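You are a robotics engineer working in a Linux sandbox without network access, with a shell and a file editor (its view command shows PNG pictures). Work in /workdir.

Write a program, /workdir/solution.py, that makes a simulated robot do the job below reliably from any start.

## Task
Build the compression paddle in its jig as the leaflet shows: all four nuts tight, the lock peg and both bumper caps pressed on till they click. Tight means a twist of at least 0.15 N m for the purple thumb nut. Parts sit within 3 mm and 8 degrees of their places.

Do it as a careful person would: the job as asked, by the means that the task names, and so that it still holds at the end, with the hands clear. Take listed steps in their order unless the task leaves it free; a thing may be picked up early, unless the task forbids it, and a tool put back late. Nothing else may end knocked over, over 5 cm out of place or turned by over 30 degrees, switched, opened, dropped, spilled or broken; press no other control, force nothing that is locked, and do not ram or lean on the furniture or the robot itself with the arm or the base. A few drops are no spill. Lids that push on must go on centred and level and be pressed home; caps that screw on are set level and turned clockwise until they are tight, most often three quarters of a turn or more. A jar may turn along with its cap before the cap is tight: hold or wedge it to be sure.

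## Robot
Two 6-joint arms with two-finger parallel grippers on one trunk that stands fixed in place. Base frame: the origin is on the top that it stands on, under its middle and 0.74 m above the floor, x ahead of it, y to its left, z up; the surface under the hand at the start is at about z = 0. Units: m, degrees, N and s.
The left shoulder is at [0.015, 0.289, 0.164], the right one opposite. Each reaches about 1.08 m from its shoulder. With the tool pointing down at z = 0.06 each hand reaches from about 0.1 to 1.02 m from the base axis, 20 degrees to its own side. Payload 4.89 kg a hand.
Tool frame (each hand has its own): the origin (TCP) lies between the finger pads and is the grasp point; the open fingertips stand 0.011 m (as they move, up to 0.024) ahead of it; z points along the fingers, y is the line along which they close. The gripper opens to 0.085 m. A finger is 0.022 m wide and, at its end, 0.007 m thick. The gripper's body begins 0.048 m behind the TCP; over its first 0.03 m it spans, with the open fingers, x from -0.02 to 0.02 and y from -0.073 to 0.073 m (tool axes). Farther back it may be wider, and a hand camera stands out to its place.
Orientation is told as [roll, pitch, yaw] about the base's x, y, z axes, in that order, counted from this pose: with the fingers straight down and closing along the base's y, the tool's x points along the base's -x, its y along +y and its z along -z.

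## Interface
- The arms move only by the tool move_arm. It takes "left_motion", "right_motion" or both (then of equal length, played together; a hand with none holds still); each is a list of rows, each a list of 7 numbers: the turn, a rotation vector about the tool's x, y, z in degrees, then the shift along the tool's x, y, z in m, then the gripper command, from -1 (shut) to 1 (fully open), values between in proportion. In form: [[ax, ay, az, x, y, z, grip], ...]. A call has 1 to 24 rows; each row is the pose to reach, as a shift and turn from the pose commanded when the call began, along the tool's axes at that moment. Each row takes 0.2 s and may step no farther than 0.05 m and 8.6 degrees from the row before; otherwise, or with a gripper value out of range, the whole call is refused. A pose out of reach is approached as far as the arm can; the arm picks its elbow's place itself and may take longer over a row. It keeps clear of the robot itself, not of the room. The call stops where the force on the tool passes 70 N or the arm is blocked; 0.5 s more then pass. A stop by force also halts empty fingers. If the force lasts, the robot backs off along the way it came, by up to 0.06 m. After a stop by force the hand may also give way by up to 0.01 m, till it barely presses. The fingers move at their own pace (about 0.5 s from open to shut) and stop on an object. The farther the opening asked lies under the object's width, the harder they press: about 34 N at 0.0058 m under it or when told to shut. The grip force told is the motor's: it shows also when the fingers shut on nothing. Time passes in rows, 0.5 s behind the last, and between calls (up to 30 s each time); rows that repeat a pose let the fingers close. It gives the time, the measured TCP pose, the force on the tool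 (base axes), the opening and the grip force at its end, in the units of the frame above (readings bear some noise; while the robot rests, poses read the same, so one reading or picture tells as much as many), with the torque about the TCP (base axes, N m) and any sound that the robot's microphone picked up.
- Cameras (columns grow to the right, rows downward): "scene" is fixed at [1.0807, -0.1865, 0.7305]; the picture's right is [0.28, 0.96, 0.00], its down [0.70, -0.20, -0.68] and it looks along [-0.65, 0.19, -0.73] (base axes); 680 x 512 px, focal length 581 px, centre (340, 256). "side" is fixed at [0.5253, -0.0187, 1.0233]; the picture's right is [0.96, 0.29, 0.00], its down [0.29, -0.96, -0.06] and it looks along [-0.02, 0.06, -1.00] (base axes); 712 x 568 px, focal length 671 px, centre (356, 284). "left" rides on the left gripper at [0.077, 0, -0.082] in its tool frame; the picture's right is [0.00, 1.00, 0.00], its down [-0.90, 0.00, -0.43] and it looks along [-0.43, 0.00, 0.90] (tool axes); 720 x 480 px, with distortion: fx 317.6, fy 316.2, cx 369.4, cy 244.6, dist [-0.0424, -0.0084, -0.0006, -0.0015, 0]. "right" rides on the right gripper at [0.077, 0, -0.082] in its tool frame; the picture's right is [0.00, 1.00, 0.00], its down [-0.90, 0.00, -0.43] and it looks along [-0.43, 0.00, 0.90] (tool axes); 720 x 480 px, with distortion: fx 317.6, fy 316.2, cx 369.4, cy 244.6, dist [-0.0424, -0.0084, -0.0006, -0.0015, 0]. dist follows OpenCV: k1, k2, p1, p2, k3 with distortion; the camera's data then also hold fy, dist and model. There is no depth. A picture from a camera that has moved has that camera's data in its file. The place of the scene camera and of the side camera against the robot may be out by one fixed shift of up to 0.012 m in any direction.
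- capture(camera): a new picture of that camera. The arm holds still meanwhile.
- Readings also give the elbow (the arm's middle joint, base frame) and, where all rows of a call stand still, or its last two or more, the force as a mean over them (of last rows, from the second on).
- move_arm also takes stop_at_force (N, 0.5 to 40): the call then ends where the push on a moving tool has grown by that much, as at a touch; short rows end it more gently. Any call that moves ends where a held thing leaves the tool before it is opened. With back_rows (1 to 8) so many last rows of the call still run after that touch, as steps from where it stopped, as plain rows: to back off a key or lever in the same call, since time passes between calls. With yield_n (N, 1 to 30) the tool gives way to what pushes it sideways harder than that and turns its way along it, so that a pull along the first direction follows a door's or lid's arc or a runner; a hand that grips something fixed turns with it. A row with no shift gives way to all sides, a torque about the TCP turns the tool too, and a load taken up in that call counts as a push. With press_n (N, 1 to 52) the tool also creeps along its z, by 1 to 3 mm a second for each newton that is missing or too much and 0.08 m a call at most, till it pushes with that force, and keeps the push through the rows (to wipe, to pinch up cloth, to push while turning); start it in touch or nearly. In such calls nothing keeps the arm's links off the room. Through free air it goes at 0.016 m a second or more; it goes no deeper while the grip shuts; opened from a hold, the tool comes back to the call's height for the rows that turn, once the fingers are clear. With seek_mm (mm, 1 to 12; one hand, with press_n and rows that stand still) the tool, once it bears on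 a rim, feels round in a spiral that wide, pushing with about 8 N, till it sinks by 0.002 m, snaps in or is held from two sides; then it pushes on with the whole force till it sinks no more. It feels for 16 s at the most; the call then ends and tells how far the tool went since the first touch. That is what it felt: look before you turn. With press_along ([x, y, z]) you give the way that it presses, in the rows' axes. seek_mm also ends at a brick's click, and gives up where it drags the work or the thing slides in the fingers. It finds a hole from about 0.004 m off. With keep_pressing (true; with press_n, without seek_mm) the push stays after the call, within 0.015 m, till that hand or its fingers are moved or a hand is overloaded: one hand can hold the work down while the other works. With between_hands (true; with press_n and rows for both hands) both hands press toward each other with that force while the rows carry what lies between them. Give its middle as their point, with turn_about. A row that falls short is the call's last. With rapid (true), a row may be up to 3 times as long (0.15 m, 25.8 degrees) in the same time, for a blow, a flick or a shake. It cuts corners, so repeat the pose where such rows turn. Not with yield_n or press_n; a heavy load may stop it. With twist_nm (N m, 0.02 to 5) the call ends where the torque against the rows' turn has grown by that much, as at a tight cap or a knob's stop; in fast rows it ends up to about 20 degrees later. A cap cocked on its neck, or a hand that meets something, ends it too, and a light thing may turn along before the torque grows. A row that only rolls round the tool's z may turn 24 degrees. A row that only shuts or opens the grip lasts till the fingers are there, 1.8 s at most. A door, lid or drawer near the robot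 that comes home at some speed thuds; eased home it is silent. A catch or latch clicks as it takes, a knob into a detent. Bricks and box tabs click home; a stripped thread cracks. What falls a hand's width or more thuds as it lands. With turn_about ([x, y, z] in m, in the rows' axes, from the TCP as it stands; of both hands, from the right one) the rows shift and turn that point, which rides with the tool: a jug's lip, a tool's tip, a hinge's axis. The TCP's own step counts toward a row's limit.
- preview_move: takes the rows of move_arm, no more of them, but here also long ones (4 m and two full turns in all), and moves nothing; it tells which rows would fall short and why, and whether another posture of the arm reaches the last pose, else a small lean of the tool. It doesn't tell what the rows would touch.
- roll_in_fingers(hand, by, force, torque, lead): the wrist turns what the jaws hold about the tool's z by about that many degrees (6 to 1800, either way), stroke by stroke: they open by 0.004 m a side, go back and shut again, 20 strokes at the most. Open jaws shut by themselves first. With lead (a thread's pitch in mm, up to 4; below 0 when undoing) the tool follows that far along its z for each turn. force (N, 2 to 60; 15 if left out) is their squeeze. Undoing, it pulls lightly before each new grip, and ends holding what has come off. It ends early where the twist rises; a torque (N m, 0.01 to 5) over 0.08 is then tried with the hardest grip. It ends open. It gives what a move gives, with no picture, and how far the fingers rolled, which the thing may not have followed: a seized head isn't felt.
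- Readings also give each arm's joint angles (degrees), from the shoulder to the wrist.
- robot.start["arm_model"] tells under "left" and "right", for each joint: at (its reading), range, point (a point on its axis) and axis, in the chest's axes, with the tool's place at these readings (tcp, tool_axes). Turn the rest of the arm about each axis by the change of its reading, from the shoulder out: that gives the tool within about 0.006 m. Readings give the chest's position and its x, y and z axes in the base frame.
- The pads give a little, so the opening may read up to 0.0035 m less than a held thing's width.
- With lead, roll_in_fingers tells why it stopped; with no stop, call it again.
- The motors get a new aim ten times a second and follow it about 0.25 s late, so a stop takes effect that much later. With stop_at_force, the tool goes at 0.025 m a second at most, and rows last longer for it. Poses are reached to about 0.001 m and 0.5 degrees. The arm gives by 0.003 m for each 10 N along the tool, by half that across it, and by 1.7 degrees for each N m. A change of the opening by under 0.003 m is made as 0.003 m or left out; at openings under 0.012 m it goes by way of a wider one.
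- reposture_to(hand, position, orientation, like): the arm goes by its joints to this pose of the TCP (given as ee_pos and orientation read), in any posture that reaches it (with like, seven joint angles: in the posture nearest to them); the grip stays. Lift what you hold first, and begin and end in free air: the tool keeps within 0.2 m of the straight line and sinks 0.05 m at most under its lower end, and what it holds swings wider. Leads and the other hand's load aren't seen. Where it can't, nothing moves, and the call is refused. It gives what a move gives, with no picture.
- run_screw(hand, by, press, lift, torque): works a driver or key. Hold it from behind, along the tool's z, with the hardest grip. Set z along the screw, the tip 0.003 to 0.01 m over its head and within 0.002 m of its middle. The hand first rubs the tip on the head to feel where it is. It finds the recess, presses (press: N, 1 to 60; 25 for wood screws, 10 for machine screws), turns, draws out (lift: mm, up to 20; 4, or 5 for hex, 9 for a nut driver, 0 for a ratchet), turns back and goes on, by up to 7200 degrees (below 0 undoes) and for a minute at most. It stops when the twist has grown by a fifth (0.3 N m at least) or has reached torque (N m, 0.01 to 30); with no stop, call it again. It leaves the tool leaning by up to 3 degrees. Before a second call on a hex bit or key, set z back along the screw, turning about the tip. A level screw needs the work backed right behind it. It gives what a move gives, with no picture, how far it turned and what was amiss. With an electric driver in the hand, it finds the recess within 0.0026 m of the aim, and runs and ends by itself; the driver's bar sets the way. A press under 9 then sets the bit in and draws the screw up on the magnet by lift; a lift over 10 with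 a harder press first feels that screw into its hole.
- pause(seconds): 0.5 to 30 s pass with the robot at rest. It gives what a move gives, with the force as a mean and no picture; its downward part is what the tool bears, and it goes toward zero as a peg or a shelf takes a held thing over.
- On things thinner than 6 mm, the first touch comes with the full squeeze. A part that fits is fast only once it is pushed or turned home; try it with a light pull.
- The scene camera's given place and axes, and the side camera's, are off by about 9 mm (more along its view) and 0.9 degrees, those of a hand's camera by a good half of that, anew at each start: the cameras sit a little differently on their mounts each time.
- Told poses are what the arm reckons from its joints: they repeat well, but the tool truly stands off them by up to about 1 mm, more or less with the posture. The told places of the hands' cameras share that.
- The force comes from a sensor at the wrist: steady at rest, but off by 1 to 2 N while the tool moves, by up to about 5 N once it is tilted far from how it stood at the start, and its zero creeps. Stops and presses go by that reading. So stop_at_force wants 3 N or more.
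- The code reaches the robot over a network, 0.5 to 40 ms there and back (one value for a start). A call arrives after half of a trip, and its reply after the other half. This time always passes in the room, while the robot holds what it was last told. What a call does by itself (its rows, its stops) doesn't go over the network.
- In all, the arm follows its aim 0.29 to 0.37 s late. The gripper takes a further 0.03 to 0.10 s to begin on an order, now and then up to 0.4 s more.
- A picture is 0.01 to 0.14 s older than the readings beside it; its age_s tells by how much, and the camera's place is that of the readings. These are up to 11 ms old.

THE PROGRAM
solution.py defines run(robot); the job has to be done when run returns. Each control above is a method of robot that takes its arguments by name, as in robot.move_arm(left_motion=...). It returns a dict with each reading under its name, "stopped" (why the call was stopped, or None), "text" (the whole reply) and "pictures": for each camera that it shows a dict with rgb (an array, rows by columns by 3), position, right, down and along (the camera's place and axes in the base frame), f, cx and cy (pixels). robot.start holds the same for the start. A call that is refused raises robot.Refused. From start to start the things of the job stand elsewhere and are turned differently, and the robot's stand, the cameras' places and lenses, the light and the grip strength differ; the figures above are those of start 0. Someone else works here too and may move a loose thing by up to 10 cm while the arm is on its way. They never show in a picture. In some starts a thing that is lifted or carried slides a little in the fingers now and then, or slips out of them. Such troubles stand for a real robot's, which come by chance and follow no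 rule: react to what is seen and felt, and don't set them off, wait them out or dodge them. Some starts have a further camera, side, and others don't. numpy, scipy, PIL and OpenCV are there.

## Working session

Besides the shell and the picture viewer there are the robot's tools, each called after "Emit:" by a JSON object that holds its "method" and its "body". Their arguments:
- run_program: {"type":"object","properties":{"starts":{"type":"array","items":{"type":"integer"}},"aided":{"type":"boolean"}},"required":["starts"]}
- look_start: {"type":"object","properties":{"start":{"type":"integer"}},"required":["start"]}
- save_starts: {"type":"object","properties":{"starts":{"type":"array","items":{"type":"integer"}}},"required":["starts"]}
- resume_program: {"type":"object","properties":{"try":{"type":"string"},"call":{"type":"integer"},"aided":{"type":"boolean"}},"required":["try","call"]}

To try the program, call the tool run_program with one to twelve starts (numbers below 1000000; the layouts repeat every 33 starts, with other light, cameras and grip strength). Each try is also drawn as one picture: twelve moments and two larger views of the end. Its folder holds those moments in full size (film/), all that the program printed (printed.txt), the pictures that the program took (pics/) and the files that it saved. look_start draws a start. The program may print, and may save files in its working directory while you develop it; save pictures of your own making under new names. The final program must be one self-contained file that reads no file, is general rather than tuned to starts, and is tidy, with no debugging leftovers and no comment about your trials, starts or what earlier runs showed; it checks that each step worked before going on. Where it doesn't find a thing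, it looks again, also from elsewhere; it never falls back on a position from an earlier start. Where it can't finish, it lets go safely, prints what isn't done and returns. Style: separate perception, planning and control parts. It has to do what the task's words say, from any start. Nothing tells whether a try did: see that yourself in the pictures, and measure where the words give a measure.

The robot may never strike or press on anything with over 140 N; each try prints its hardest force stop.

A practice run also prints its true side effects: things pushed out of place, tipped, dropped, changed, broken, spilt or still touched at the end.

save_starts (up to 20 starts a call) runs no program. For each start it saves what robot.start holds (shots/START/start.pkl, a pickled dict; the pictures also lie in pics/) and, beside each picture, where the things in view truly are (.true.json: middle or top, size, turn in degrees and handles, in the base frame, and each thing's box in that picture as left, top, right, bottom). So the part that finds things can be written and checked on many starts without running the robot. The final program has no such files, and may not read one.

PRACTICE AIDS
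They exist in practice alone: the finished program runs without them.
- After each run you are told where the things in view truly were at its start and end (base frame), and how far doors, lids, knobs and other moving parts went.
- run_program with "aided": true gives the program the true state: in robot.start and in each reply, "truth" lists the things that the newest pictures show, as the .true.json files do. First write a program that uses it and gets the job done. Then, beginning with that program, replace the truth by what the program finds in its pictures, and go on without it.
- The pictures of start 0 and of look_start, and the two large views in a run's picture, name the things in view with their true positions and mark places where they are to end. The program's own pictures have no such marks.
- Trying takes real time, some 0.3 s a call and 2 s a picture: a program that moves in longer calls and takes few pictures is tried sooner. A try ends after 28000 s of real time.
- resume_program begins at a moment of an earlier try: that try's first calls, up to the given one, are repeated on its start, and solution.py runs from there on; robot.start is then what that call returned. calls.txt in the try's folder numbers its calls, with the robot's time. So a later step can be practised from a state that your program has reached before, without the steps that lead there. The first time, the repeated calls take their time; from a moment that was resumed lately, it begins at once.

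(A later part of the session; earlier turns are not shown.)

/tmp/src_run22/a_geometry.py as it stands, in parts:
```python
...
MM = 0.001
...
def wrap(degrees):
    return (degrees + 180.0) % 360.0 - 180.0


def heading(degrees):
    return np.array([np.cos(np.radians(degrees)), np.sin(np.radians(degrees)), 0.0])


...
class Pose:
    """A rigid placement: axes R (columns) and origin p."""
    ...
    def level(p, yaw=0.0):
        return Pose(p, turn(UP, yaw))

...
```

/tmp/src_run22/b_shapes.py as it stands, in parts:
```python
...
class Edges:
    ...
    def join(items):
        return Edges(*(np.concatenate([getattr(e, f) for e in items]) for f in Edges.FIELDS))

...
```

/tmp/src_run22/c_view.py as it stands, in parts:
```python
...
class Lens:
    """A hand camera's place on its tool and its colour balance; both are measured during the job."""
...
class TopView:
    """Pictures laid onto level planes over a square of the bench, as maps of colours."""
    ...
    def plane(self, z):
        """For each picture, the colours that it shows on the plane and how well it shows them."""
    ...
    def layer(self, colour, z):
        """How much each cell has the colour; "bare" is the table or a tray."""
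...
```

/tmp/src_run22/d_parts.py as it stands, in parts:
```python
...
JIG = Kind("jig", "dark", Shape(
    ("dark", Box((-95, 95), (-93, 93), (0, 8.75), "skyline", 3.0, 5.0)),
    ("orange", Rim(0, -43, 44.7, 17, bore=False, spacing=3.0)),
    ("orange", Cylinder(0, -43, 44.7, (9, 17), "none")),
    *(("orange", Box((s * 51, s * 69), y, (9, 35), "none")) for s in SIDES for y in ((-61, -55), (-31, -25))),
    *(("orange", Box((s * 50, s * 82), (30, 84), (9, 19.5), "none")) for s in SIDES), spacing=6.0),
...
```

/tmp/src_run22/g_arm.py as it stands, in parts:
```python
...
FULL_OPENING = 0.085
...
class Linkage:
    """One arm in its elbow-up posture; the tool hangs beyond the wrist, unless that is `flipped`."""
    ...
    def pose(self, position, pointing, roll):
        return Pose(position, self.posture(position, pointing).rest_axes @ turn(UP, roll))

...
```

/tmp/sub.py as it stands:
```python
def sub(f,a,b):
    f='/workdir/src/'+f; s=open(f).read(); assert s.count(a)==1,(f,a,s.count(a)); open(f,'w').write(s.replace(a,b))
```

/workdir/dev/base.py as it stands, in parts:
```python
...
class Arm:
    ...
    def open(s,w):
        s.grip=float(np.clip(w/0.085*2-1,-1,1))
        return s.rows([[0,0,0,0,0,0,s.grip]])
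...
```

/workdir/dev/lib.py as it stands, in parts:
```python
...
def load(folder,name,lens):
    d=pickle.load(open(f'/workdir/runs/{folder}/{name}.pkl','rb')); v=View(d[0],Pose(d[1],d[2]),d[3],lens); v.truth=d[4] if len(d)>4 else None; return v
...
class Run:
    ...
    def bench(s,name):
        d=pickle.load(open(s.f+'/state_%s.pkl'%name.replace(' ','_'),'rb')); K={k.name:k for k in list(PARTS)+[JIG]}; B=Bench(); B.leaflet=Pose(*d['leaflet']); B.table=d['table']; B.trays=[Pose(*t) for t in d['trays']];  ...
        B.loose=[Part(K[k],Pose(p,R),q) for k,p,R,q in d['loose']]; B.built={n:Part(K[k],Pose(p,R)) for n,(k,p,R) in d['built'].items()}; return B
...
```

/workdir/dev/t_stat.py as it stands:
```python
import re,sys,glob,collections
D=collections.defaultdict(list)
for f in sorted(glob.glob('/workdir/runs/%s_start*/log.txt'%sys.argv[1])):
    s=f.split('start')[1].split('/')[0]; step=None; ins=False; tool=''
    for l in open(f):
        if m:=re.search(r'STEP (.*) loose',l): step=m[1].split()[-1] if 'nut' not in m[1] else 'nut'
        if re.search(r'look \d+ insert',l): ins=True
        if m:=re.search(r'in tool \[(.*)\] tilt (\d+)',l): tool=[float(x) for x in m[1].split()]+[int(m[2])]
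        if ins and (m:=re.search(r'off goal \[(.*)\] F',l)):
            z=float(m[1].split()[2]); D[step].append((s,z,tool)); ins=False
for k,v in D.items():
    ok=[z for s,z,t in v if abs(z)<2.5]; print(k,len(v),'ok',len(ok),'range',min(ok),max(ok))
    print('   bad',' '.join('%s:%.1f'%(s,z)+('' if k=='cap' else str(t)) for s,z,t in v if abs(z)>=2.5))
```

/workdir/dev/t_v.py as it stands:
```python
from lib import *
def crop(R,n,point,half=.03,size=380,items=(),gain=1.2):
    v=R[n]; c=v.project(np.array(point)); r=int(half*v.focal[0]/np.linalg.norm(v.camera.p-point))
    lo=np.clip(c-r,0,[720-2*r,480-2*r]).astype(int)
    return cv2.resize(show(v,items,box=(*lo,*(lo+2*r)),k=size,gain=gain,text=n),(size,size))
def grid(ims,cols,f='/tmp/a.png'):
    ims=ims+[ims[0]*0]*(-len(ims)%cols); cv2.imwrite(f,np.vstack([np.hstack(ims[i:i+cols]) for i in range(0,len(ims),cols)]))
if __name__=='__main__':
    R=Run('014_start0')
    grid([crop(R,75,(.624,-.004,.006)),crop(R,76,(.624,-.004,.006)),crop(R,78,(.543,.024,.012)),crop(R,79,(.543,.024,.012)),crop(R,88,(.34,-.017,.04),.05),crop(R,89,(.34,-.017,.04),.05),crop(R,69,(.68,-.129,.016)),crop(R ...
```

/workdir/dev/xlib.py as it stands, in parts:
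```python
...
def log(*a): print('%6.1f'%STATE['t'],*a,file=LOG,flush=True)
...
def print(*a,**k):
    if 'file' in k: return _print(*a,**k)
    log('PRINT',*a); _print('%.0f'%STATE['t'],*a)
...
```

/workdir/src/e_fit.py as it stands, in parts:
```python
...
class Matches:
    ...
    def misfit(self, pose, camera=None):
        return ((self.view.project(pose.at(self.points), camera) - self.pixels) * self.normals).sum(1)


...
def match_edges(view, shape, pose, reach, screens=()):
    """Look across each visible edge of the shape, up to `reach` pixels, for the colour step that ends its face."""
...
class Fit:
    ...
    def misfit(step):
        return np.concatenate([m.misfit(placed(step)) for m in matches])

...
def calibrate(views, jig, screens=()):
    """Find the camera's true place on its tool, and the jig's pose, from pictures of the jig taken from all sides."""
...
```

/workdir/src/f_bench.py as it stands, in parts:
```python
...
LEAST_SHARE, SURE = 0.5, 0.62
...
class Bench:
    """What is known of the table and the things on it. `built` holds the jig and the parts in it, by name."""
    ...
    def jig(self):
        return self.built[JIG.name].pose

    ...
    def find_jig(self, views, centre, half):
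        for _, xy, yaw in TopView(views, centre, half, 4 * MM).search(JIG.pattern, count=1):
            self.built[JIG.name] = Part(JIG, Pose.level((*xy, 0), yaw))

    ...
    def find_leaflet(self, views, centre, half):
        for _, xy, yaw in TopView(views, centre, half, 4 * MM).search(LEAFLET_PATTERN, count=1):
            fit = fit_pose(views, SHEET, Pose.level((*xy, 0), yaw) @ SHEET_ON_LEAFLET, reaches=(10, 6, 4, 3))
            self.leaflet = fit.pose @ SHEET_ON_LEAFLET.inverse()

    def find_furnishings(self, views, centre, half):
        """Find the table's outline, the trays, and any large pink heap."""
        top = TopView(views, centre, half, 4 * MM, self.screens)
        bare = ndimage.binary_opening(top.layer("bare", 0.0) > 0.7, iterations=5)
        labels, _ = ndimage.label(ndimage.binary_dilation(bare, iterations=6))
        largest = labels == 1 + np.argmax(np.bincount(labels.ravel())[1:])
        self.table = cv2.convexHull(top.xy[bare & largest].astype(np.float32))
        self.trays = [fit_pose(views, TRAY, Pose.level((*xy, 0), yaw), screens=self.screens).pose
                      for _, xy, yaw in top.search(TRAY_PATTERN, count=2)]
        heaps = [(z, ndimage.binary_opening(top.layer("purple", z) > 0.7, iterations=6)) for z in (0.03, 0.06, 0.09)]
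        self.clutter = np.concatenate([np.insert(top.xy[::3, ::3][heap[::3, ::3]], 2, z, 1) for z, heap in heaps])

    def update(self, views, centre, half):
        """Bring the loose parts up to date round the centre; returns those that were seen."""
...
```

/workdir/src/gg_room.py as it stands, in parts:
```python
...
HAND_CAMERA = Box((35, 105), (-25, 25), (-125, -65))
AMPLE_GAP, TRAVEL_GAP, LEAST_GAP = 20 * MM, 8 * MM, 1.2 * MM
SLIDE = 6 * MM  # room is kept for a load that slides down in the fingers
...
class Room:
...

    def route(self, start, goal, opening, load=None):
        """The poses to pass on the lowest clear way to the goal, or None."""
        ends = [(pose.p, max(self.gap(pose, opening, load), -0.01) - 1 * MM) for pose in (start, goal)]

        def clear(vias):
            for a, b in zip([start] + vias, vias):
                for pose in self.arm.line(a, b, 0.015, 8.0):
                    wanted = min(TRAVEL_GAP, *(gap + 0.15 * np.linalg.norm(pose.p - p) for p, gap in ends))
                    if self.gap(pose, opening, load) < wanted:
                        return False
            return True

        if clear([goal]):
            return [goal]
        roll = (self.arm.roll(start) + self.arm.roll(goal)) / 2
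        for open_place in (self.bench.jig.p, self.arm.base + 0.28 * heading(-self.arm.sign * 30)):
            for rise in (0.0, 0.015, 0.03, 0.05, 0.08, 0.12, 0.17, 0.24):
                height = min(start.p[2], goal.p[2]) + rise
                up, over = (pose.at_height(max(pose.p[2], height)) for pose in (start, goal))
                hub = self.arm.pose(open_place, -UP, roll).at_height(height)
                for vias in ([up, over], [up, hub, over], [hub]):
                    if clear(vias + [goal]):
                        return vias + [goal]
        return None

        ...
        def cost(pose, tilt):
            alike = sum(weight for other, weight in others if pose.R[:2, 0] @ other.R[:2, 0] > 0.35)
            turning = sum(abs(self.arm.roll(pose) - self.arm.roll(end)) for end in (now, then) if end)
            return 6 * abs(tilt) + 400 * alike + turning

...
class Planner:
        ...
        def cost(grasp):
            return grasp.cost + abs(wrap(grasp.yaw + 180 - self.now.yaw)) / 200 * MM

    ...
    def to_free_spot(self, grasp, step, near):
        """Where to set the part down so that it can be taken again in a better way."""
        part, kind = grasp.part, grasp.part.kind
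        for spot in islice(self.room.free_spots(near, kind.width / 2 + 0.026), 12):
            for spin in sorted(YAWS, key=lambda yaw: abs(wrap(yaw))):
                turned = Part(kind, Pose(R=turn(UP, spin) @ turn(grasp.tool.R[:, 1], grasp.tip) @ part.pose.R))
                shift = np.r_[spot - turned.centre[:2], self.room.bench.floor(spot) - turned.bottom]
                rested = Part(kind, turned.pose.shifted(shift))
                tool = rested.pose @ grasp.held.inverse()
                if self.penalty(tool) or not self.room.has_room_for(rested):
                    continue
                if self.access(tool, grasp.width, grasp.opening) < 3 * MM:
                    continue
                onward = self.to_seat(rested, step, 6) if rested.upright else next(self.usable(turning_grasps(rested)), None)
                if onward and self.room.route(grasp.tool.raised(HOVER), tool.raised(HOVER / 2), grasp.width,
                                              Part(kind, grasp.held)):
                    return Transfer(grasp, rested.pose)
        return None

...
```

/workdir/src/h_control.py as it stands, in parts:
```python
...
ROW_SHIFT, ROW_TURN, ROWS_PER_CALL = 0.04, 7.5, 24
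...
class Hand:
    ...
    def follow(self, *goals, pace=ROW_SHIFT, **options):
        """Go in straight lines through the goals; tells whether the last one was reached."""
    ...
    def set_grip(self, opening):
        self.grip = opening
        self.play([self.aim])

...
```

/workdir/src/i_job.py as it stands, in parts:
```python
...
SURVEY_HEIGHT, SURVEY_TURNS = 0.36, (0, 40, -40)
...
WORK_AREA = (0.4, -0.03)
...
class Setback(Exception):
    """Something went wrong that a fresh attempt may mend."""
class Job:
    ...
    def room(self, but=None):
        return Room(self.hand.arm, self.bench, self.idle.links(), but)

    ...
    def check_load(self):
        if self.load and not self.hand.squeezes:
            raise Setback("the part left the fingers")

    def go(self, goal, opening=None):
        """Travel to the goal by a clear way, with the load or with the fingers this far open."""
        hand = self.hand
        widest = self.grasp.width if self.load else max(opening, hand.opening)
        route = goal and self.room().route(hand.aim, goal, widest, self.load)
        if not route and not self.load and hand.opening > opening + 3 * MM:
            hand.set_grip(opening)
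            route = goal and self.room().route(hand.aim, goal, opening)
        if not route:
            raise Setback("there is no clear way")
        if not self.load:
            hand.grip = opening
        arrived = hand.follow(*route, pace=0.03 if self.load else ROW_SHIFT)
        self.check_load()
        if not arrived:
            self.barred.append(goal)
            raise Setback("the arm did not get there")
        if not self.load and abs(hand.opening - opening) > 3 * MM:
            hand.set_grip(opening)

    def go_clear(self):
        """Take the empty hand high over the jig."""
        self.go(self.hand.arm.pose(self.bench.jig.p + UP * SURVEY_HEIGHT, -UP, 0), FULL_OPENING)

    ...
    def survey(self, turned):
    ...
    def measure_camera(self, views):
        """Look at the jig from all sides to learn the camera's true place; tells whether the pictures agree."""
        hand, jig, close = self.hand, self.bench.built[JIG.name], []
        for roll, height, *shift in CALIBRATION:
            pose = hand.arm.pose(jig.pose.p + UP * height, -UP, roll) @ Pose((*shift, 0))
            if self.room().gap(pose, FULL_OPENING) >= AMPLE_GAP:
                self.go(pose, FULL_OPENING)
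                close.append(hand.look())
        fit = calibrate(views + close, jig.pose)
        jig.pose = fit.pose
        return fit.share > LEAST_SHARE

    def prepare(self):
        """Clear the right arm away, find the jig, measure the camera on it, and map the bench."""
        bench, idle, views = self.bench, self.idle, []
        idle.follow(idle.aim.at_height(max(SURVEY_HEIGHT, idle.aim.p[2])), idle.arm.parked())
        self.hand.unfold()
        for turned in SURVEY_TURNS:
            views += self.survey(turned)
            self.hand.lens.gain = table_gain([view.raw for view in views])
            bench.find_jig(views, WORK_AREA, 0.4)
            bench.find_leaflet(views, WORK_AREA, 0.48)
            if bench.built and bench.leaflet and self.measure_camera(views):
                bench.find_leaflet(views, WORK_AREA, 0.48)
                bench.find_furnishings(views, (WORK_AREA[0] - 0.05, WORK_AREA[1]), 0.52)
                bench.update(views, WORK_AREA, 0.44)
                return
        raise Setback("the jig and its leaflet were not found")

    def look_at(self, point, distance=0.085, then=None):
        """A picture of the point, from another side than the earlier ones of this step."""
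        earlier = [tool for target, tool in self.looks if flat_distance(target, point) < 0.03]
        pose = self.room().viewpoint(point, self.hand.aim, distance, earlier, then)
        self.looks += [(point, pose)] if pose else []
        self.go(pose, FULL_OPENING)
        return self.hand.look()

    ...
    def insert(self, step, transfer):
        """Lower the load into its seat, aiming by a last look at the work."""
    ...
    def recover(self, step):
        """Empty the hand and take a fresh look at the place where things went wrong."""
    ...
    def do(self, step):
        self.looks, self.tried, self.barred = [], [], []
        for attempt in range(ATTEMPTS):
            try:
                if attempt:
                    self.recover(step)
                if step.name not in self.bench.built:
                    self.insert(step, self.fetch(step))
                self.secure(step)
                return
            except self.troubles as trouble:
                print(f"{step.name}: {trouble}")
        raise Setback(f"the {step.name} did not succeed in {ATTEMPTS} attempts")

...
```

```bash
cd /workdir/dev; cat > t_heap.py <<'EOF'
from t_v import *
ims=[]
for f in sorted(glob.glob('/workdir/runs/02[24]_start*/log.txt')):
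    run=f.split('/')[-2]; R=Run(run); B=R.bench('cup'); c=B.clutter
    st=pickle.load(open(R.f+'/start.pkl','rb')); arm=Linkage(st,'left')
    if not len(c): print(run,'none'); continue
    sh=[arm.base+arm.shoulder_offset*heading(a-90) for a in range(-100,30,5)]
    print(run,{z:int((c[:,2]==z).sum()) for z in (.03,.06,.09)},c[c[:,2]==.03].mean(0)[:2],'shoulder gap %.0f'%(1000*(cKDTree(c).query(sh)[0].min()-.084)))
R=Run('024_start106'); views=[R[i] for i,s in enumerate(R.S) if 'survey' in s['who']]
# stereo by plane sweep on the heap
top=TopView(views,(-.07,.17),.1,2*MM); zs=np.arange(0,.13,.005); cost=[]
for z in zs:
    P=top.plane(z); G=[cv2.cvtColor(rgb,cv2.COLOR_RGB2GRAY).astype(np.float32) for rgb,w in P]; W=[(w>0).astype(np.float32) for _,w in P]
    n=sum(W); m=sum(g*w for g,w in zip(G,W))/np.maximum(n,1); var=sum((g-m)**2*w for g,w in zip(G,W))/np.maximum(n-1,1); var[n<2]=1e4
    cost.append(cv2.blur(var,(7,7)))
h=zs[np.argmin(cost,0)]; pink=top.layer('purple',.04)>.7; print('heights pct',np.percentile(h[pink],[10,50,90,97]))
cv2.imwrite('/tmp/a.png',np.hstack([cv2.resize(cv2.applyColorMap((h*pink/.13*255).astype(np.uint8),cv2.COLORMAP_JET),(480,480),interpolation=0),cv2.imread('/workdir/runs/024_start106/v003.png')]))
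EOF
python3 t_heap.py
```

```text
022_start10 {0.03: 10, 0.06: 13, 0.09: 10} [-0.09  0.13] shoulder gap 81
022_start11 {0.03: 132, 0.06: 129, 0.09: 109} [-0.08  0.17] shoulder gap 13
022_start12 {0.03: 57, 0.06: 79, 0.09: 100} [-0.1   0.12] shoulder gap 57
022_start14 {0.03: 20, 0.06: 0, 0.09: 10} [-0.12  0.15] shoulder gap 72
022_start15 {0.03: 26, 0.06: 76, 0.09: 100} [-0.13  0.1 ] shoulder gap 56
022_start16 {0.03: 66, 0.06: 99, 0.09: 106} [-0.11  0.16] shoulder gap 26
022_start17 {0.03: 108, 0.06: 121, 0.09: 120} [-0.12  0.12] shoulder gap 34
022_start19 {0.03: 58, 0.06: 39, 0.09: 58} [-0.11  0.14] shoulder gap 64
022_start2 {0.03: 32, 0.06: 75, 0.09: 89} [-0.1   0.09] shoulder gap 54
022_start3 {0.03: 33, 0.06: 68, 0.09: 85} [-0.13  0.1 ] shoulder gap 69
022_start6 {0.03: 25, 0.06: 55, 0.09: 63} [-0.13  0.1 ] shoulder gap 64
022_start8 {0.03: 72, 0.06: 59, 0.09: 80} [-0.12  0.16] shoulder gap 26
024_start100 {0.03: 66, 0.06: 95, 0.09: 90} [-0.12  0.13] shoulder gap 35
024_start103 {0.03: 53, 0.06: 88, 0.09: 102} [-0.12  0.15] shoulder gap 38
024_start104 {0.03: 47, 0.06: 17, 0.09: 13} [-0.11  0.11] shoulder gap 84
024_start106 {0.03: 150, 0.06: 131, 0.09: 119} [-0.09  0.17] shoulder gap 6
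024_start108 {0.03: 24, 0.06: 57, 0.09: 57} [-0.12  0.12] shoulder gap 81
024_start112 {0.03: 94, 0.06: 103, 0.09: 124} [-0.11  0.11] shoulder gap 47
024_start117 {0.03: 52, 0.06: 44, 0.09: 44} [-0.11  0.18] shoulder gap 30
024_start119 {0.03: 13, 0.06: 53, 0.09: 61} [-0.15  0.19] shoulder gap 62
024_start120 {0.03: 86, 0.06: 97, 0.09: 117} [-0.11  0.12] shoulder gap 47
024_start121 {0.03: 81, 0.06: 108, 0.09: 105} [-0.12  0.11] shoulder gap 44
024_start122 {0.03: 63, 0.06: 78, 0.09: 62} [-0.1   0.14] shoulder gap 57
024_start99 {0.03: 139, 0.06: 138, 0.09: 134} [-0.09  0.16] shoulder gap 13
heights pct [0.   0.   0.05 0.07]
```

View /tmp/a.png

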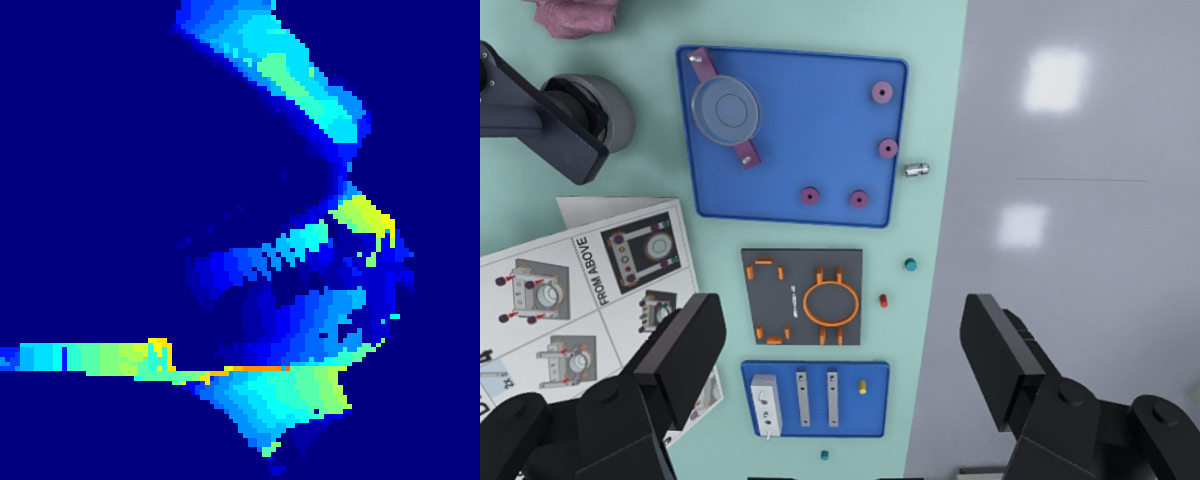

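```bash
cd /workdir; python3 - <<'EOF'
import sys; sys.path.insert(0,'/tmp')
from sub import sub
sub('f_bench.py','for z in (0.03, 0.06, 0.09)]','for z in (0.02, 0.04, 0.06)]')
sub('gg_room.py','''AMPLE_GAP, TRAVEL_GAP, LEAST_GAP = 20 * MM, 8 * MM, 1.2 * MM''','''AMPLE_GAP, TRAVEL_GAP, NARROW_GAP, LEAST_GAP = 20 * MM, 8 * MM, 3 * MM, 1.2 * MM''')
sub('gg_room.py','''    def route(self, start, goal, opening, load=None):
        """The poses to pass on the lowest clear way to the goal, or None."""
''','''    def route(self, start, goal, opening, load=None, margin=TRAVEL_GAP):
        """The poses to pass on the lowest way to the goal that keeps the margin, or None."""
''')
sub('gg_room.py','wanted = min(TRAVEL_GAP, *(gap','wanted = min(margin, *(gap')
sub('gg_room.py','grasp.opening) < 3 * MM:','grasp.opening) < NARROW_GAP:')
sub('i_job.py','''        hand = self.hand
        widest = self.grasp.width if self.load else max(opening, hand.opening)
        route = goal and self.room().route(hand.aim, goal, widest, self.load)
        if not route and not self.load and hand.opening > opening + 3 * MM:
            hand.set_grip(opening)
            route = goal and self.room().route(hand.aim, goal, opening)
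        if not route:
            raise Setback("there is no clear way")
        if not self.load:
            hand.grip = opening
        arrived = hand.follow(*route, pace=0.03 if self.load else ROW_SHIFT)
        self.check_load()
        if not arrived:
            self.barred.append(goal)
            raise Setback("the arm did not get there")
''','''        hand, room = self.hand, self.room()
        widest = self.grasp.width if self.load else max(opening, hand.opening)
        route = room.route(hand.aim, goal, widest, self.load)
        if not route and not self.load and hand.opening > opening + 3 * MM:
            hand.set_grip(opening)
            route, widest = room.route(hand.aim, goal, opening), opening
        route = route or room.route(hand.aim, goal, widest, self.load, NARROW_GAP)
        if route and not self.load:
            hand.grip = opening
        arrived = route and hand.follow(*route, pace=0.03 if self.load else ROW_SHIFT)
        self.check_load()
        if not arrived:
            self.barred.append(goal)
            raise Setback("the arm did not get there" if route else "there is no clear way")
''')
sub('i_job.py','''        self.looks += [(point, pose)] if pose else []
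        self.go(pose, FULL_OPENING)
''','''        if pose is None:
            raise Setback("there is no place to look from")
        self.looks.append((point, pose))
        self.go(pose, FULL_OPENING)
''')
EOF
python3 dev/t_stat.py 024 | cut -c1-400; grep -c "first touch" runs/024_start*/log.txt | tr '\n' ' '; grep -h "REFIT FAILED\|NONE\|JIG MOVED" runs/024_start*/log.txt | cut -c1-150
```

```text
cup 12 ok 12 range -0.3 0.8
   bad 
block 12 ok 12 range -0.1 1.1
   bad 
arm 24 ok 24 range -0.6 0.7
   bad 
nut 45 ok 45 range -0.9 0.7
   bad 
pin 22 ok 21 range -0.7 0.9
   bad 122:9.3[-0.2, 0.2, -0.0, 0]
peg 11 ok 10 range -2.3 0.3
   bad 112:-2.5[0.1, -0.4, -1.5, 0]
cap 22 ok 11 range -0.3 0.8
   bad 100:4.4 103:6.3 104:5.6 104:4.0 112:4.5 117:4.3 119:5.4 120:4.7 122:6.3 99:4.9 99:5.0
runs/024_start100/log.txt:1 runs/024_start103/log.txt:1 runs/024_start104/log.txt:2 runs/024_start106/log.txt:0 runs/024_start108/log.txt:0 runs/024_start112/log.txt:1 runs/024_start117/log.txt:1 runs/024_start119/log.txt:1 runs/024_start120/log.txt:1 runs/024_start121/log.txt:0 runs/024_start122/log.txt:2 runs/024_start99/log.txt:2  139.8   recognised NONE for side arm [ 525.5 -180.3   10. ] t0 q0.52 | true-est [ 18.5 -18.7] z0.0 tilt 0
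```

```bash
cd /workdir; head -50 runs/024_start112/log.txt | cut -c1-170; grep -A25 "STEP lock peg" runs/024_start112/log.txt | grep -v look | cut -c1-170
```

```text
   6.5   look 0 prepare/survey
  10.7   look 1 prepare/survey
  13.4   look 2 prepare/survey
  17.6   look 3 prepare/survey
  21.8   look 4 prepare/survey
  27.2   look 5 prepare/measure_camera
  29.6   look 6 prepare/measure_camera
  32.0   look 7 prepare/measure_camera
  34.4   look 8 prepare/measure_camera
  36.8   look 9 prepare/measure_camera
  39.2   look 10 prepare/measure_camera
  41.6   look 11 prepare/measure_camera
  41.6 calibrated share 0.44 n1306 views 12 mount [ 0.6  2.4 -2.2]
  51.4   look 12 prepare/survey
  55.6   look 13 prepare/survey
  58.4   look 14 prepare/survey
  62.6   look 15 prepare/survey
  66.8   look 16 prepare/survey
  71.9   look 17 prepare/measure_camera
  74.3   look 18 prepare/measure_camera
  76.7   look 19 prepare/measure_camera
  79.1   look 20 prepare/measure_camera
  81.5   look 21 prepare/measure_camera
  83.9   look 22 prepare/measure_camera
  86.3   look 23 prepare/measure_camera
  86.3 calibrated share 0.13 n553 views 17 mount [-3.9  7.7 -4.3]
  94.6   look 24 prepare/survey
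  98.8   look 25 prepare/survey
 101.6   look 26 prepare/survey
 105.8   look 27 prepare/survey
 110.0   look 28 prepare/survey
 116.6   look 29 prepare/measure_camera
 119.0   look 30 prepare/measure_camera
 121.4   look 31 prepare/measure_camera
 123.8   look 32 prepare/measure_camera
 126.2   look 33 prepare/measure_camera
 128.6   look 34 prepare/measure_camera
 131.0   look 35 prepare/measure_camera
 131.0 calibrated share 0.72 n3557 views 22 mount [ 1.6  2.1 -2.1]
 131.0 prepared ['cup', 'bloc', 'side', 'side', 'nut', 'nut', 'nut', 'nut', 'cap', 'cap', 'red ', 'yell', 'lock0.94']
 131.0 STEP cup loose 13 call 75
 156.5   look 36 fetch/close_in/look_at
 156.5   recognised cup [126.8  66.6  18. ] t0 q0.53 | true-est [-0.8 -0.6] z0.0 tilt 0
 163.8   look 37 fetch/close_in
 163.8   recognised cup [126.8  66.4  18. ] t0 q0.76 | true-est [-0.8 -0.4] z0.0 tilt 0
 163.8   sharpen True d [-0.   0.1 -0. ] share 0.82 n405
 163.8  pick cup [126.8  66.5  18. ] t0 q0.76 | true-est [-0.8 -0.5] z0.0 tilt 0 yaw175 tilt0 h14.0 s0.0 open85 tip0 roll128
 175.2  held w77.3 g17
 178.7   look 38 insert
 178.7   jig share 0.90 n97 in tool [-0.8  0.5  0.2] tilt 0
1160.9 STEP lock peg loose 5 call 279
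1163.9   recognised lock peg [ 65.1 127.3  12.9] t94 q0.88 | true-est [-0.1 -0.3] z-3.0 tilt 94
1167.5   recognised lock peg [ 65.3 127.3  12.9] t94 q0.86 | true-est [-0.3 -0.3] z-3.0 tilt 94
1167.5   sharpen False d [0. 0. 0.] share 0.81 n94
1167.5  pick lock peg [ 65.3 127.3  12.9] t94 q0.86 | true-est [-0.3 -0.3] z-3.0 tilt 94 yaw-70 tilt0 h2.0 s4.0 open30 tip0 roll8
1175.5  held w17.6 g26
1175.5  set_down at [ 96.5 117.6  13.9] tilt 94
1181.3    ~ left [113.9 109.2  30.2] F [0.3 0.4 0.7] M [-7.  1. -1.] w17.6 g26 stopped in row 5 (left hand): TOUCH
1181.3   lowered, off goal [ 0.2 -0.3  0.2] F [0.3 0.4 0.7]
1188.7   recognised lock peg [109.3 109.7  12.9] t94 q0.91 | true-est [ 0.7 -0.7] z-2.0 tilt 94
1192.8   recognised lock peg [110.6 109.3  12.9] t94 q0.79 | true-est [-0.6 -0.3] z-2.0 tilt 94
1192.8   sharpen False d [0. 0. 0.] share 0.81 n94
1192.8  pick lock peg [110.6 109.3  12.9] t94 q0.79 | true-est [-0.6 -0.3] z-2.0 tilt 94 yaw154 tilt-30 h1.5 s1.5 open30 tip94 roll162
1201.3  held w18.1 g24
1201.3  set_down at [110.1 111.2   4. ] tilt 0
1212.7    ~ left [125.6 121.9  24.5] F [ 4.2 -2.4  2.7] M [ 40.  15. -52.] w18.1 g24 stopped in row 4 (left hand): TOUCH
1212.7   lowered, off goal [-0.4 -0.1  1.8] F [ 4.2 -2.4  2.7]
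1220.5   recognised lock peg [110.  110.9  19. ] t0 q0.83 | true-est [0.  0.1] z0.0 tilt 0
1224.0   recognised lock peg [109.6 110.6  19. ] t0 q0.89 | true-est [0.4 0.4] z-0.0 tilt 0
1224.0   sharpen True d [ 0.4  0.3 -0. ] share 0.80 n344
```

```bash
cd /workdir; grep -h "calibrated" runs/02[24]_start*/log.txt | awk '{print $4,$7}' | tr '\n' ';'; echo; grep -h -A1 "set_down at.*tilt 0" runs/024_start*/log.txt | grep "w18\.\|w17\.[5-9]" | cut -c1-110; cd dev; cat > t_cal.py <<'EOF'
from t_v import *
for f in sorted(glob.glob('/workdir/runs/02[24]_start*/log.txt')):
    run=f.split('/')[-2]; R=Run(run); B=R.bench('cup')
    V=[R[i] for i,s in enumerate(R.S) if s['who'].startswith('prepare')][-12:]
    print(run,' '.join('%.2f/%d'%((m:=match_edges(v,JIG.shape,B.jig,2)).looked_for and (np.abs(m.misfit(B.jig))<1).sum()/m.looked_for,m.looked_for) for v in V))
EOF
python3 t_cal.py
```

```text
0.96 12;0.97 12;0.98 12;0.95 12;0.96 12;0.96 12;0.96 12;0.96 12;0.95 12;0.96 12;0.96 12;0.96 12;0.98 12;0.95 12;0.96 12;0.95 12;0.96 12;0.44 12;0.13 17;0.72 22;0.96 12;0.96 12;0.97 12;0.97 12;0.95 12;0.97 12;
1051.3    ~ left [109.9 117.4  27. ] F [ 0.2 -0.8 -0.4] M [-3. 14. -3.] w17.6 g18 stopped in row 4 (left hand)
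 197.6    ~ left [ 546.5 -190.8   30.7] F [-0.5  1.3  1.5] M [-13.  -2.   1.] w18.0 g40 stopped in row 6 (left
1131.6    ~ left [205.1 150.3  24.4] F [ 3.2  2.4 -0.4] M [-19.  37.  30.] w17.5 g35 stopped in row 4 (left ha
1076.6    ~ left [205.8 140.6  24.1] F [2.4 0.3 2.3] M [-20.  15.  27.] w17.9 g20 stopped in row 5 (left hand)
1212.7    ~ left [125.6 121.9  24.5] F [ 4.2 -2.4  2.7] M [ 40.  15. -52.] w18.1 g24 stopped in row 4 (left ha
1129.3    ~ left [240.3 178.4  24.8] F [-1.2 -2.3  2.5] M [ 30. -11. -11.] w17.6 g23 stopped in row 4 (left ha
1074.2    ~ left [205.1 141.2  23.8] F [ 0.3  0.4 -0.3] M [ 3. -3.  4.] w17.5 g25 stopped in row 5 (left hand)
1076.9    ~ left [121.7 101.2  24.5] F [-1.7  0.5  1.8] M [  4. -17.  25.] w18.0 g22 stopped in row 4 (left ha
1123.6    ~ left [272.5 171.5  24.7] F [-1.4  0.3 -5.2] M [-52.  60.  11.] w17.9 g22 stopped in row 4 (left ha
1149.3    ~ left [185.2 126.6  24.5] F [ 1.7 -1.1  1.2] M [  8.  15. -23.] w18.0 g39 stopped in row 4 (left ha
 195.9    ~ left [ 590.9 -156.7   31.1] F [0.3 0.4 0.4] M [-12.   0.   0.] w18.0 g23 stopped in row 6 (left ha
1237.4    ~ left [240.5 161.   24.2] F [ 0.4 -0.5 -0.6] M [20. -2. -2.] w18.0 g35 stopped in row 4 (left hand)
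022_start10 1.00/50 0.95/271 0.93/198 0.86/170 0.98/331 0.98/322 0.98/246 0.99/266 0.94/281 0.95/307 0.94/232 0.94/270
022_start11 1.00/19 0.96/272 0.92/212 0.99/190 0.99/331 0.98/316 0.96/254 0.94/271 1.00/272 1.00/302 0.95/252 0.98/262
022_start12 1.00/18 0.97/272 0.94/191 1.00/220 1.00/297 0.98/323 0.99/276 0.95/284 1.00/277 0.99/314 0.95/262 0.99/276
022_start14 1.00/33 0.95/271 0.90/197 0.85/207 0.98/331 0.97/315 0.98/251 0.98/266 0.94/278 0.96/313 0.94/233 0.94/266
022_start15 1.00/52 0.94/271 0.89/205 0.92/224 0.98/292 0.98/324 0.98/255 0.99/267 0.98/254 0.95/298 0.91/227 1.00/253
022_start16 1.00/6 0.95/271 0.93/212 0.89/268 0.97/331 0.97/331 0.99/262 0.99/269 0.96/274 0.95/308 0.95/239 1.00/258
022_start17 1.00/54 0.95/271 0.88/212 0.85/207 0.98/331 0.98/321 0.98/254 0.99/274 0.97/262 0.95/308 1.00/210 0.95/276
022_start19 1.00/47 0.97/271 0.92/212 0.87/207 0.98/331 0.98/313 0.98/250 0.99/267 0.97/260 0.95/308 0.93/228 0.94/267
022_start2 1.00/61 0.94/271 0.91/198 0.88/164 0.98/331 0.97/331 0.98/257 0.99/272 0.94/278 0.96/314 0.94/248 0.95/275
022_start3 1.00/23 0.98/331 0.94/212 0.91/267 0.96/271 0.98/331 0.99/270 0.99/265 0.98/266 0.95/303 0.90/230 0.99/261
022_start6 1.00/70 0.90/271 0.92/212 0.91/260 0.99/331 1.00/327 1.00/216 1.00/230 0.91/289 0.98/298 0.98/245 0.97/269
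022_start8 1.00/10 0.95/271 0.93/212 0.89/268 0.97/331 0.98/331 0.99/271 0.99/272 0.96/273 0.96/312 0.94/243 0.95/285
024_start100 1.00/11 0.95/272 0.91/194 1.00/226 1.00/286 0.99/322 0.97/277 1.00/259 1.00/280 0.98/306 0.94/256 0.99/272
024_start103 1.00/98 0.97/272 0.89/194 0.81/161 0.97/304 0.95/328 0.98/250 0.85/275 0.99/279 0.97/308 0.99/262 1.00/236
024_start104 1.00/56 0.95/271 0.95/197 0.88/163 0.98/331 0.97/323 0.98/246 0.98/266 0.95/276 0.95/306 0.93/229 0.94/272
024_start106 1.00/39 0.96/271 0.93/212 0.88/267 0.97/331 0.98/318 0.97/248 0.99/259 0.95/272 0.95/305 0.94/227 0.92/265
024_start108 1.00/57 0.94/271 0.92/212 0.87/172 0.98/331 0.98/329 0.98/255 0.99/273 0.95/282 0.95/305 1.00/214 1.00/258
024_start112 0.75/205 0.76/212 0.88/249 0.69/209 0.96/302 0.96/327 0.98/250 0.98/274 0.86/290 0.85/312 0.91/240 0.88/273
024_start117 1.00/62 0.97/331 0.93/212 0.90/267 0.94/271 1.00/327 1.00/229 1.00/230 0.91/287 0.98/304 0.98/241 0.98/270
024_start119 1.00/53 0.95/271 0.95/192 0.89/159 0.98/331 0.98/323 0.98/251 0.98/264 0.95/275 0.95/311 0.94/245 0.95/270
024_start120 1.00/59 0.96/267 0.93/172 0.89/120 0.99/331 0.98/331 0.94/253 1.00/261 0.94/280 0.98/308 0.98/254 0.99/272
024_start121 1.00/58 0.94/271 0.92/212 0.89/164 0.98/331 0.97/326 0.99/250 0.99/270 0.95/276 0.95/308 1.00/212 1.00/253
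024_start122 1.00/51 0.95/271 0.95/193 0.87/160 0.98/331 0.97/319 0.99/243 0.98/264 0.94/273 0.95/311 0.93/232 0.89/264
024_start99 0.94/107 0.99/272 0.94/210 0.84/181 0.97/331 0.95/321 0.98/245 0.99/266 0.98/282 0.97/307 0.98/258 1.00/228
```

```bash
cd /workdir; python3 - <<'EOF'
import sys; sys.path.insert(0,'/tmp')
from sub import sub
sub('i_job.py','''        """Look at the jig from all sides to learn the camera's true place; tells whether the pictures agree."""''','''        """Look at the jig from all sides to learn the camera's true place; tells how well the pictures agree."""''')
sub('i_job.py','''        return fit.share > LEAST_SHARE

''','''        return fit.share

''')
sub('i_job.py','''        bench, idle, views = self.bench, self.idle, []
''','''        bench, idle = self.bench, self.idle
''')
sub('i_job.py','''        for turned in SURVEY_TURNS:
            views += self.survey(turned)
''','''        for turned, agreement in zip(2 * SURVEY_TURNS, (0.85, 0.85, 0.85, 0.7, 0.6, 0.5)):
            views = self.survey(turned)
''')
sub('i_job.py','self.measure_camera(views):','self.measure_camera(views) > agreement:')
EOF
cd dev; cat > t_mv.py <<'EOF'
import pickle,glob,sys,numpy as np
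for f in sorted(glob.glob('/workdir/runs/0*_start*/shots.pkl')):
    try: S=pickle.load(open(f,'rb'))
    except Exception as e: continue
    last={}
    for n,s in enumerate(S):
        for t in s['truth'] or []:
            k=t['name']; c=np.array(t['centre'])
            if any(w in k for w in('jig','tray','leaflet')):
                if k in last and np.linalg.norm(c-last[k])>.004: print(f.split('/')[-2],n,s['who'],'%.0f'%s['t'],k,last[k],c,'tool',np.round(S[n-1]['p'],2),np.round(s['p'],2))
                last[k]=c
EOF
python3 t_mv.py; grep -H "NONE" /workdir/runs/022_start*/log.txt | cut -c14-150
```

```text
024_start112 6 prepare/measure_camera 30 black paddle jig [ 0.354 -0.056  0.018] [ 0.333 -0.069  0.018] tool [ 0.36 -0.06  0.14] [ 0.35 -0.    0.1 ]
024_start112 7 prepare/measure_camera 32 black paddle jig [ 0.333 -0.069  0.018] [ 0.29  -0.093  0.018] tool [ 0.35 -0.    0.1 ] [ 0.39 -0.05  0.08]
/022_start11/log.txt: 129.3   recognised NONE for side arm [ 498.4 -191.1   10. ] t0 q0.52 | true-est [ 18.6 -17.9] z-0.0 tilt 0
/022_start15/log.txt:1107.3   recognised NONE for lock peg [196.6 148.3  19.6] t4 q1.00 | true-est [0.4 0.7] z0.0 tilt 0
/022_start15/log.txt:1118.5   recognised NONE for lock peg [323.4 271.1   8.9] t94 q0.64 | true-est [-126.4 -122.1] z4.0 tilt 0
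/022_start17/log.txt:1092.8   recognised NONE for lock peg [233.9 171.9  19. ] t0 q0.84 | true-est [0.1 0.1] z-0.0 tilt 0
/022_start19/log.txt:1041.3   recognised NONE for lock peg [212.2 218.2  12.9] t94 q0.93 | true-est [-0.2 -0.2] z-3.0 tilt 94
/022_start19/log.txt:1170.4   recognised NONE for cap [ 581.8 -164.5   11. ] t0 q1.00 | true-est [0.2 0.5] z0.0 tilt 0
/022_start2/log.txt:  60.9   recognised NONE for cup [120.4  66.7  18. ] t0 q0.58 | true-est [60.6  6.3] z-0.0 tilt 0
/022_start2/log.txt: 276.5   recognised NONE for side arm [ 532.3 -168.2   10. ] t0 q0.42 | true-est [ 21.7 -22.8] z-0.0 tilt 0
/022_start2/log.txt:1284.2   recognised NONE for lock peg [161.  135.6  19. ] t0 q1.00 | true-est [-0.   0.4] z0.0 tilt 0
/022_start3/log.txt: 195.0   recognised NONE for nut [296.5 146.4  11. ] t0 q0.71 | true-est [-48.5 -48.4] z-0.0 tilt 0
/022_start3/log.txt:1022.3   recognised NONE for lock peg [375.6 218.9   8.9] t94 q0.65 | true-est [-173.6   27.1] z1.0 tilt 94
/022_start6/log.txt:1114.7   recognised NONE for lock peg [226.4 166.   19. ] t0 q0.80 | true-est [0.6 1. ] z-0.0 tilt 0
```

```bash
cd /workdir; python3 - <<'EOF'
import pickle
S=pickle.load(open('runs/024_start112/shots.pkl','rb'))
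seen=set()
for s in S[:40]:
    for t in s['truth']:
        if t['name'] not in seen and any(w in t['name'] for w in ('jig','tray','leaflet','nut')): seen.add(t['name']); print(t)
EOF
sed -n 1,14p runs/022_start3/log.txt | cut -c1-120 | tail -3; grep -n -B3 -A12 "NONE for nut" runs/022_start3/log.txt | cut -c1-170
```

```text
{'name': 'black paddle jig', 'centre': [0.354, -0.056, 0.018], 'size': [0.19, 0.186, 0.035], 'yaw': 135.0, 'tilt': 0, 'foot_top_z': [0.0, 0.035]}
{'name': 'purple thumb nut', 'centre': [0.251, 0.084, 0.011], 'size': [0.024, 0.024, 0.014], 'yaw': 130.0, 'tilt': 0, 'foot_top_z': [0.004, 0.018]}
{'name': 'paddle arm tray', 'centre': [0.537, -0.226, 0.006], 'size': [0.22, 0.28, 0.012], 'yaw': 135.0, 'tilt': 0, 'foot_top_z': [0.0, 0.012]}
{'name': 'paddle leaflet', 'centre': [0.159, -0.245, 0.133], 'size': [0.42, 0.193, 0.265], 'yaw': 133.0, 'tilt': 0, 'foot_top_z': [0.0, 0.265]}
{'name': 'paddle cup tray', 'centre': [0.189, 0.119, 0.006], 'size': [0.22, 0.28, 0.012], 'yaw': 130.0, 'tilt': 0, 'foot_top_z': [0.0, 0.012]}
  39.7   look 11 prepare/measure_camera
  39.7 calibrated share 0.96 n2915 views 12 mount [-0.7 -1.7  7.4]
  39.7 prepared ['cup', 'bloc', 'side', 'side', 'nut', 'nut', 'nut', 'nut', 'cap', 'cap', 'red ', 'yell', 'lock0.93']
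92- 190.3   look 32 fetch/close_in/look_at
93- 190.3   recognised nut [296.5 146.4  11. ] t0 q0.71 | true-est [-0.5 -0.4] z-0.0 tilt 0
94- 195.0   look 33 fetch/close_in
95: 195.0   recognised NONE for nut [296.5 146.4  11. ] t0 q0.71 | true-est [-48.5 -48.4] z-0.0 tilt 0
96- 199.6   look 34 fetch/close_in/look_at
97- 199.6   recognised nut [248.6  98.   11. ] t0 q0.73 | true-est [-0.6  0. ] z-0.0 tilt 0
98- 203.9   look 35 fetch/close_in
99- 203.9   recognised nut [248.7  98.2  11. ] t0 q0.76 | true-est [-0.7 -0.2] z-0.0 tilt 0
100- 203.9   sharpen True d [-0.  -0.1  0. ] share 0.75 n236
101- 203.9  pick nut [248.6  98.1  11. ] t0 q0.76 | true-est [-0.6 -0.1] z-0.0 tilt 0 yaw285 tilt0 h3.0 s0.0 open36 tip0 roll36
102- 212.1  held w23.3 g23
103- 215.9   look 36 insert
104- 215.9   jig share 0.95 n90 in tool [ 0.6 -0.6  0.8] tilt 0
105- 215.9   refit block d [ 0.1  0.1 -0. ] 0.0 deg share 0.99 n593  true-est [-0.6  0.3] z0.0 tilt 0
106- 219.1    ~ left [393.7 -61.7  82.7] F [0.1 0.3 0.8] M [-6.  2.  0.] w22.3 g21 stopped in row 6 (left hand): TOUCH
107- 219.1   lowered, off goal [0.1 0.1 0. ] F [0.1 0.3 0.8]
```

```bash
cd /workdir; python3 - <<'EOF'
import sys; sys.path.insert(0,'/tmp')
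from sub import sub
sub('i_job.py','''    def prepare(self):
''','''    def map_bench(self, views):
        self.bench.find_leaflet(views, WORK_AREA, 0.48)
        self.bench.find_furnishings(views, (WORK_AREA[0] - 0.05, WORK_AREA[1]), 0.52)
        self.bench.update(views, WORK_AREA, 0.44)

    def prepare(self):
''')
sub('i_job.py','''                bench.find_leaflet(views, WORK_AREA, 0.48)
                bench.find_furnishings(views, (WORK_AREA[0] - 0.05, WORK_AREA[1]), 0.52)
                bench.update(views, WORK_AREA, 0.44)
                return
''','''                self.map_bench(views)
                return
''')
sub('i_job.py','''                if attempt:
                    self.recover(step)
''','''                if attempt:
                    self.recover(step)
                if attempt and attempt % 3 == 0:
                    self.go_clear()
                    self.map_bench(self.survey(0))
''')
EOF
cd dev; cat > t_remap.py <<'EOF'
# furnishings from the later surveys of start 112 (turned 40 / -40), alone
from t_v import *
R=Run('024_start112'); B0=R.bench('cup')
for a in (12,24):
    views=[R[i] for i in range(a,a+5)]; B=Bench(); B.find_jig(views,WORK_AREA,.4); B.find_leaflet(views,WORK_AREA,.48); B.find_furnishings(views,(.35,-.03),.52); B.update(views,WORK_AREA,.44)
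    print(B.jig.p*1000,B.jig.yaw,B.leaflet.p*1000,B.leaflet.yaw,B0.leaflet.p*1000,B0.leaflet.yaw,[(t.p*1000,t.yaw) for t in B.trays],cv2.contourArea(B.table),cv2.contourArea(B0.table),[p.kind.name for p in B.loose])
EOF
python3 t_remap.py; cd ..; dev/x.sh dev/none.py
```

```text
[292. -90.   0.] 144.0 [ 228.   -181.59    0.  ] -46.91221988205687 [ 227.2  -181.62    0.  ] -46.8705885419558 [(array([190.33, 119.28,  -0.  ]), 130.2828619934036), (array([ 537.56, -224.54,   -0.  ]), 135.06947028978493)] 0.5403120222044291 0.5456960201202863 ['cup', 'block', 'side arm', 'side arm', 'nut', 'nut', 'nut', 'nut', 'cap', 'cap', 'red pin', 'yellow pin']
[296. -94.   0.] 140.0 [ 227.11 -181.98    0.  ] -46.76657232619479 [ 227.2  -181.62    0.  ] -46.8705885419558 [(array([190.94, 119.69,  -0.  ]), 130.02652137235285), (array([ 537.65, -223.92,   -0.  ]), 135.0767827249963)] 0.5439920188664391 0.5456960201202863 ['cup', 'block', 'side arm', 'side arm', 'nut', 'nut', 'nut', 'nut', 'cap', 'cap', 'red pin', 'yellow pin', 'lock peg']
```

```bash
cd /workdir/dev; cat > t_jig.py <<'EOF'
from t_v import *
jobs=[(f.split('/')[-2],0) for f in sorted(glob.glob('/workdir/runs/02[24]_start*/log.txt')) if '112' not in f][::2]+[('024_start112',12),('024_start112',24)]
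for run,a in jobs:
    R=Run(run); B0=R.bench('cup'); m=R.lens.mount; R.lens.mount=Lens.NOMINAL
    views=[R[i] for i in range(a,a+12)]; B=Bench(); B.find_jig(views[:5],WORK_AREA,.4); j=B.jig
    fit=calibrate(views,j)
    print(run,a,(j.p-B0.jig.p)*1000,'%.1f'%wrap(j.yaw-B0.jig.yaw),'-> share %.2f'%fit.share,(fit.pose.p-B0.jig.p)*1000,(R.lens.mount.p-m.p)*1000)
EOF
python3 t_jig.py
```

```text
022_start10 0 [-1.34  2.53 -0.  ] 0.9 -> share 0.96 [0. 0. 0.] [0. 0. 0.]
022_start12 0 [1.78 0.54 0.  ] 0.5 -> share 0.98 [0. 0. 0.] [0. 0. 0.]
022_start15 0 [-0.59 -2.32 -0.  ] 0.4 -> share 0.96 [0. 0. 0.] [0. 0. 0.]
022_start17 0 [-1.63  2.52  0.  ] 0.9 -> share 0.96 [0. 0. 0.] [0. 0. 0.]
022_start2 0 [-1.15  2.45  0.  ] 1.0 -> share 0.95 [0. 0. 0.] [0. 0. 0.]
022_start6 0 [-2.12  2.34  0.  ] 1.9 -> share 0.96 [0. 0. 0.] [0. 0. 0.]
024_start100 0 [-1.33 -1.1   0.  ] 3.8 -> share 0.98 [0. 0. 0.] [0. 0. 0.]
024_start104 0 [-1.48  2.46 -0.  ] 0.9 -> share 0.96 [0. 0. 0.] [0. 0. 0.]
024_start108 0 [ 2.23 -1.99 -0.  ] 0.8 -> share 0.96 [0. 0. 0.] [0. 0. 0.]
024_start119 0 [6.06 6.22 0.  ] 0.9 -> share 0.96 [0. 0. 0.] [0. 0. 0.]
024_start121 0 [-1.71  2.71 -0.  ] 1.1 -> share 0.97 [0. 0. 0.] [0. 0. 0.]
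024_start99 0 [ 1.32  2.53 -0.  ] -3.8 -> share 0.97 [0. 0. 0.] [0. 0. 0.]
024_start112 12 [ 5.95 -1.12  0.  ] 3.8 -> share 0.89 [-0.03  0.06 -0.  ] [ 0.   -0.11 -0.02]
024_start112 24 [ 5.95 -1.12  0.  ] 3.8 -> share 0.88 [-0.02 -0.02 -0.  ] [-0.07  0.05  0.  ]
```

```bash
cd /workdir/dev; cat > t_jig2.py <<'EOF'
from t_v import *
for run,a in [('024_start112',12),('024_start99',0),('022_start6',0)]:
  for d,yaw in (((8,0),8),((-6,6),-8),((0,-10),12)):
    R=Run(run); B0=R.bench('cup'); m=R.lens.mount; R.lens.mount=Lens.NOMINAL
    views=[R[i] for i in range(a,a+12)]
    fit=calibrate(views,Pose.level(B0.jig.p+np.r_[d,0]*MM,B0.jig.yaw+yaw))
    print(run,d,yaw,'-> share %.2f'%fit.share,(fit.pose.p-B0.jig.p)*1000,(R.lens.mount.p-m.p)*1000)
EOF
python3 t_jig2.py
```

```text
024_start112 (8, 0) 8 -> share 0.89 [-0.03  0.06 -0.  ] [ 0.   -0.11 -0.02]
024_start112 (-6, 6) -8 -> share 0.89 [-0.03  0.06 -0.  ] [ 0.   -0.11 -0.02]
024_start112 (0, -10) 12 -> share 0.89 [-0.03  0.06 -0.  ] [ 0.   -0.11 -0.02]
024_start99 (8, 0) 8 -> share 0.97 [ 0. -0.  0.] [-0. -0. -0.]
024_start99 (-6, 6) -8 -> share 0.97 [-0.  0.  0.] [0. 0. 0.]
024_start99 (0, -10) 12 -> share 0.97 [ 0. -0.  0.] [-0. -0. -0.]
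022_start6 (8, 0) 8 -> share 0.96 [ 0.  0. -0.] [ 0. -0. -0.]
022_start6 (-6, 6) -8 -> share 0.96 [-0. -0. -0.] [-0. -0.  0.]
022_start6 (0, -10) 12 -> share 0.96 [ 0.  0. -0.] [ 0. -0. -0.]
```

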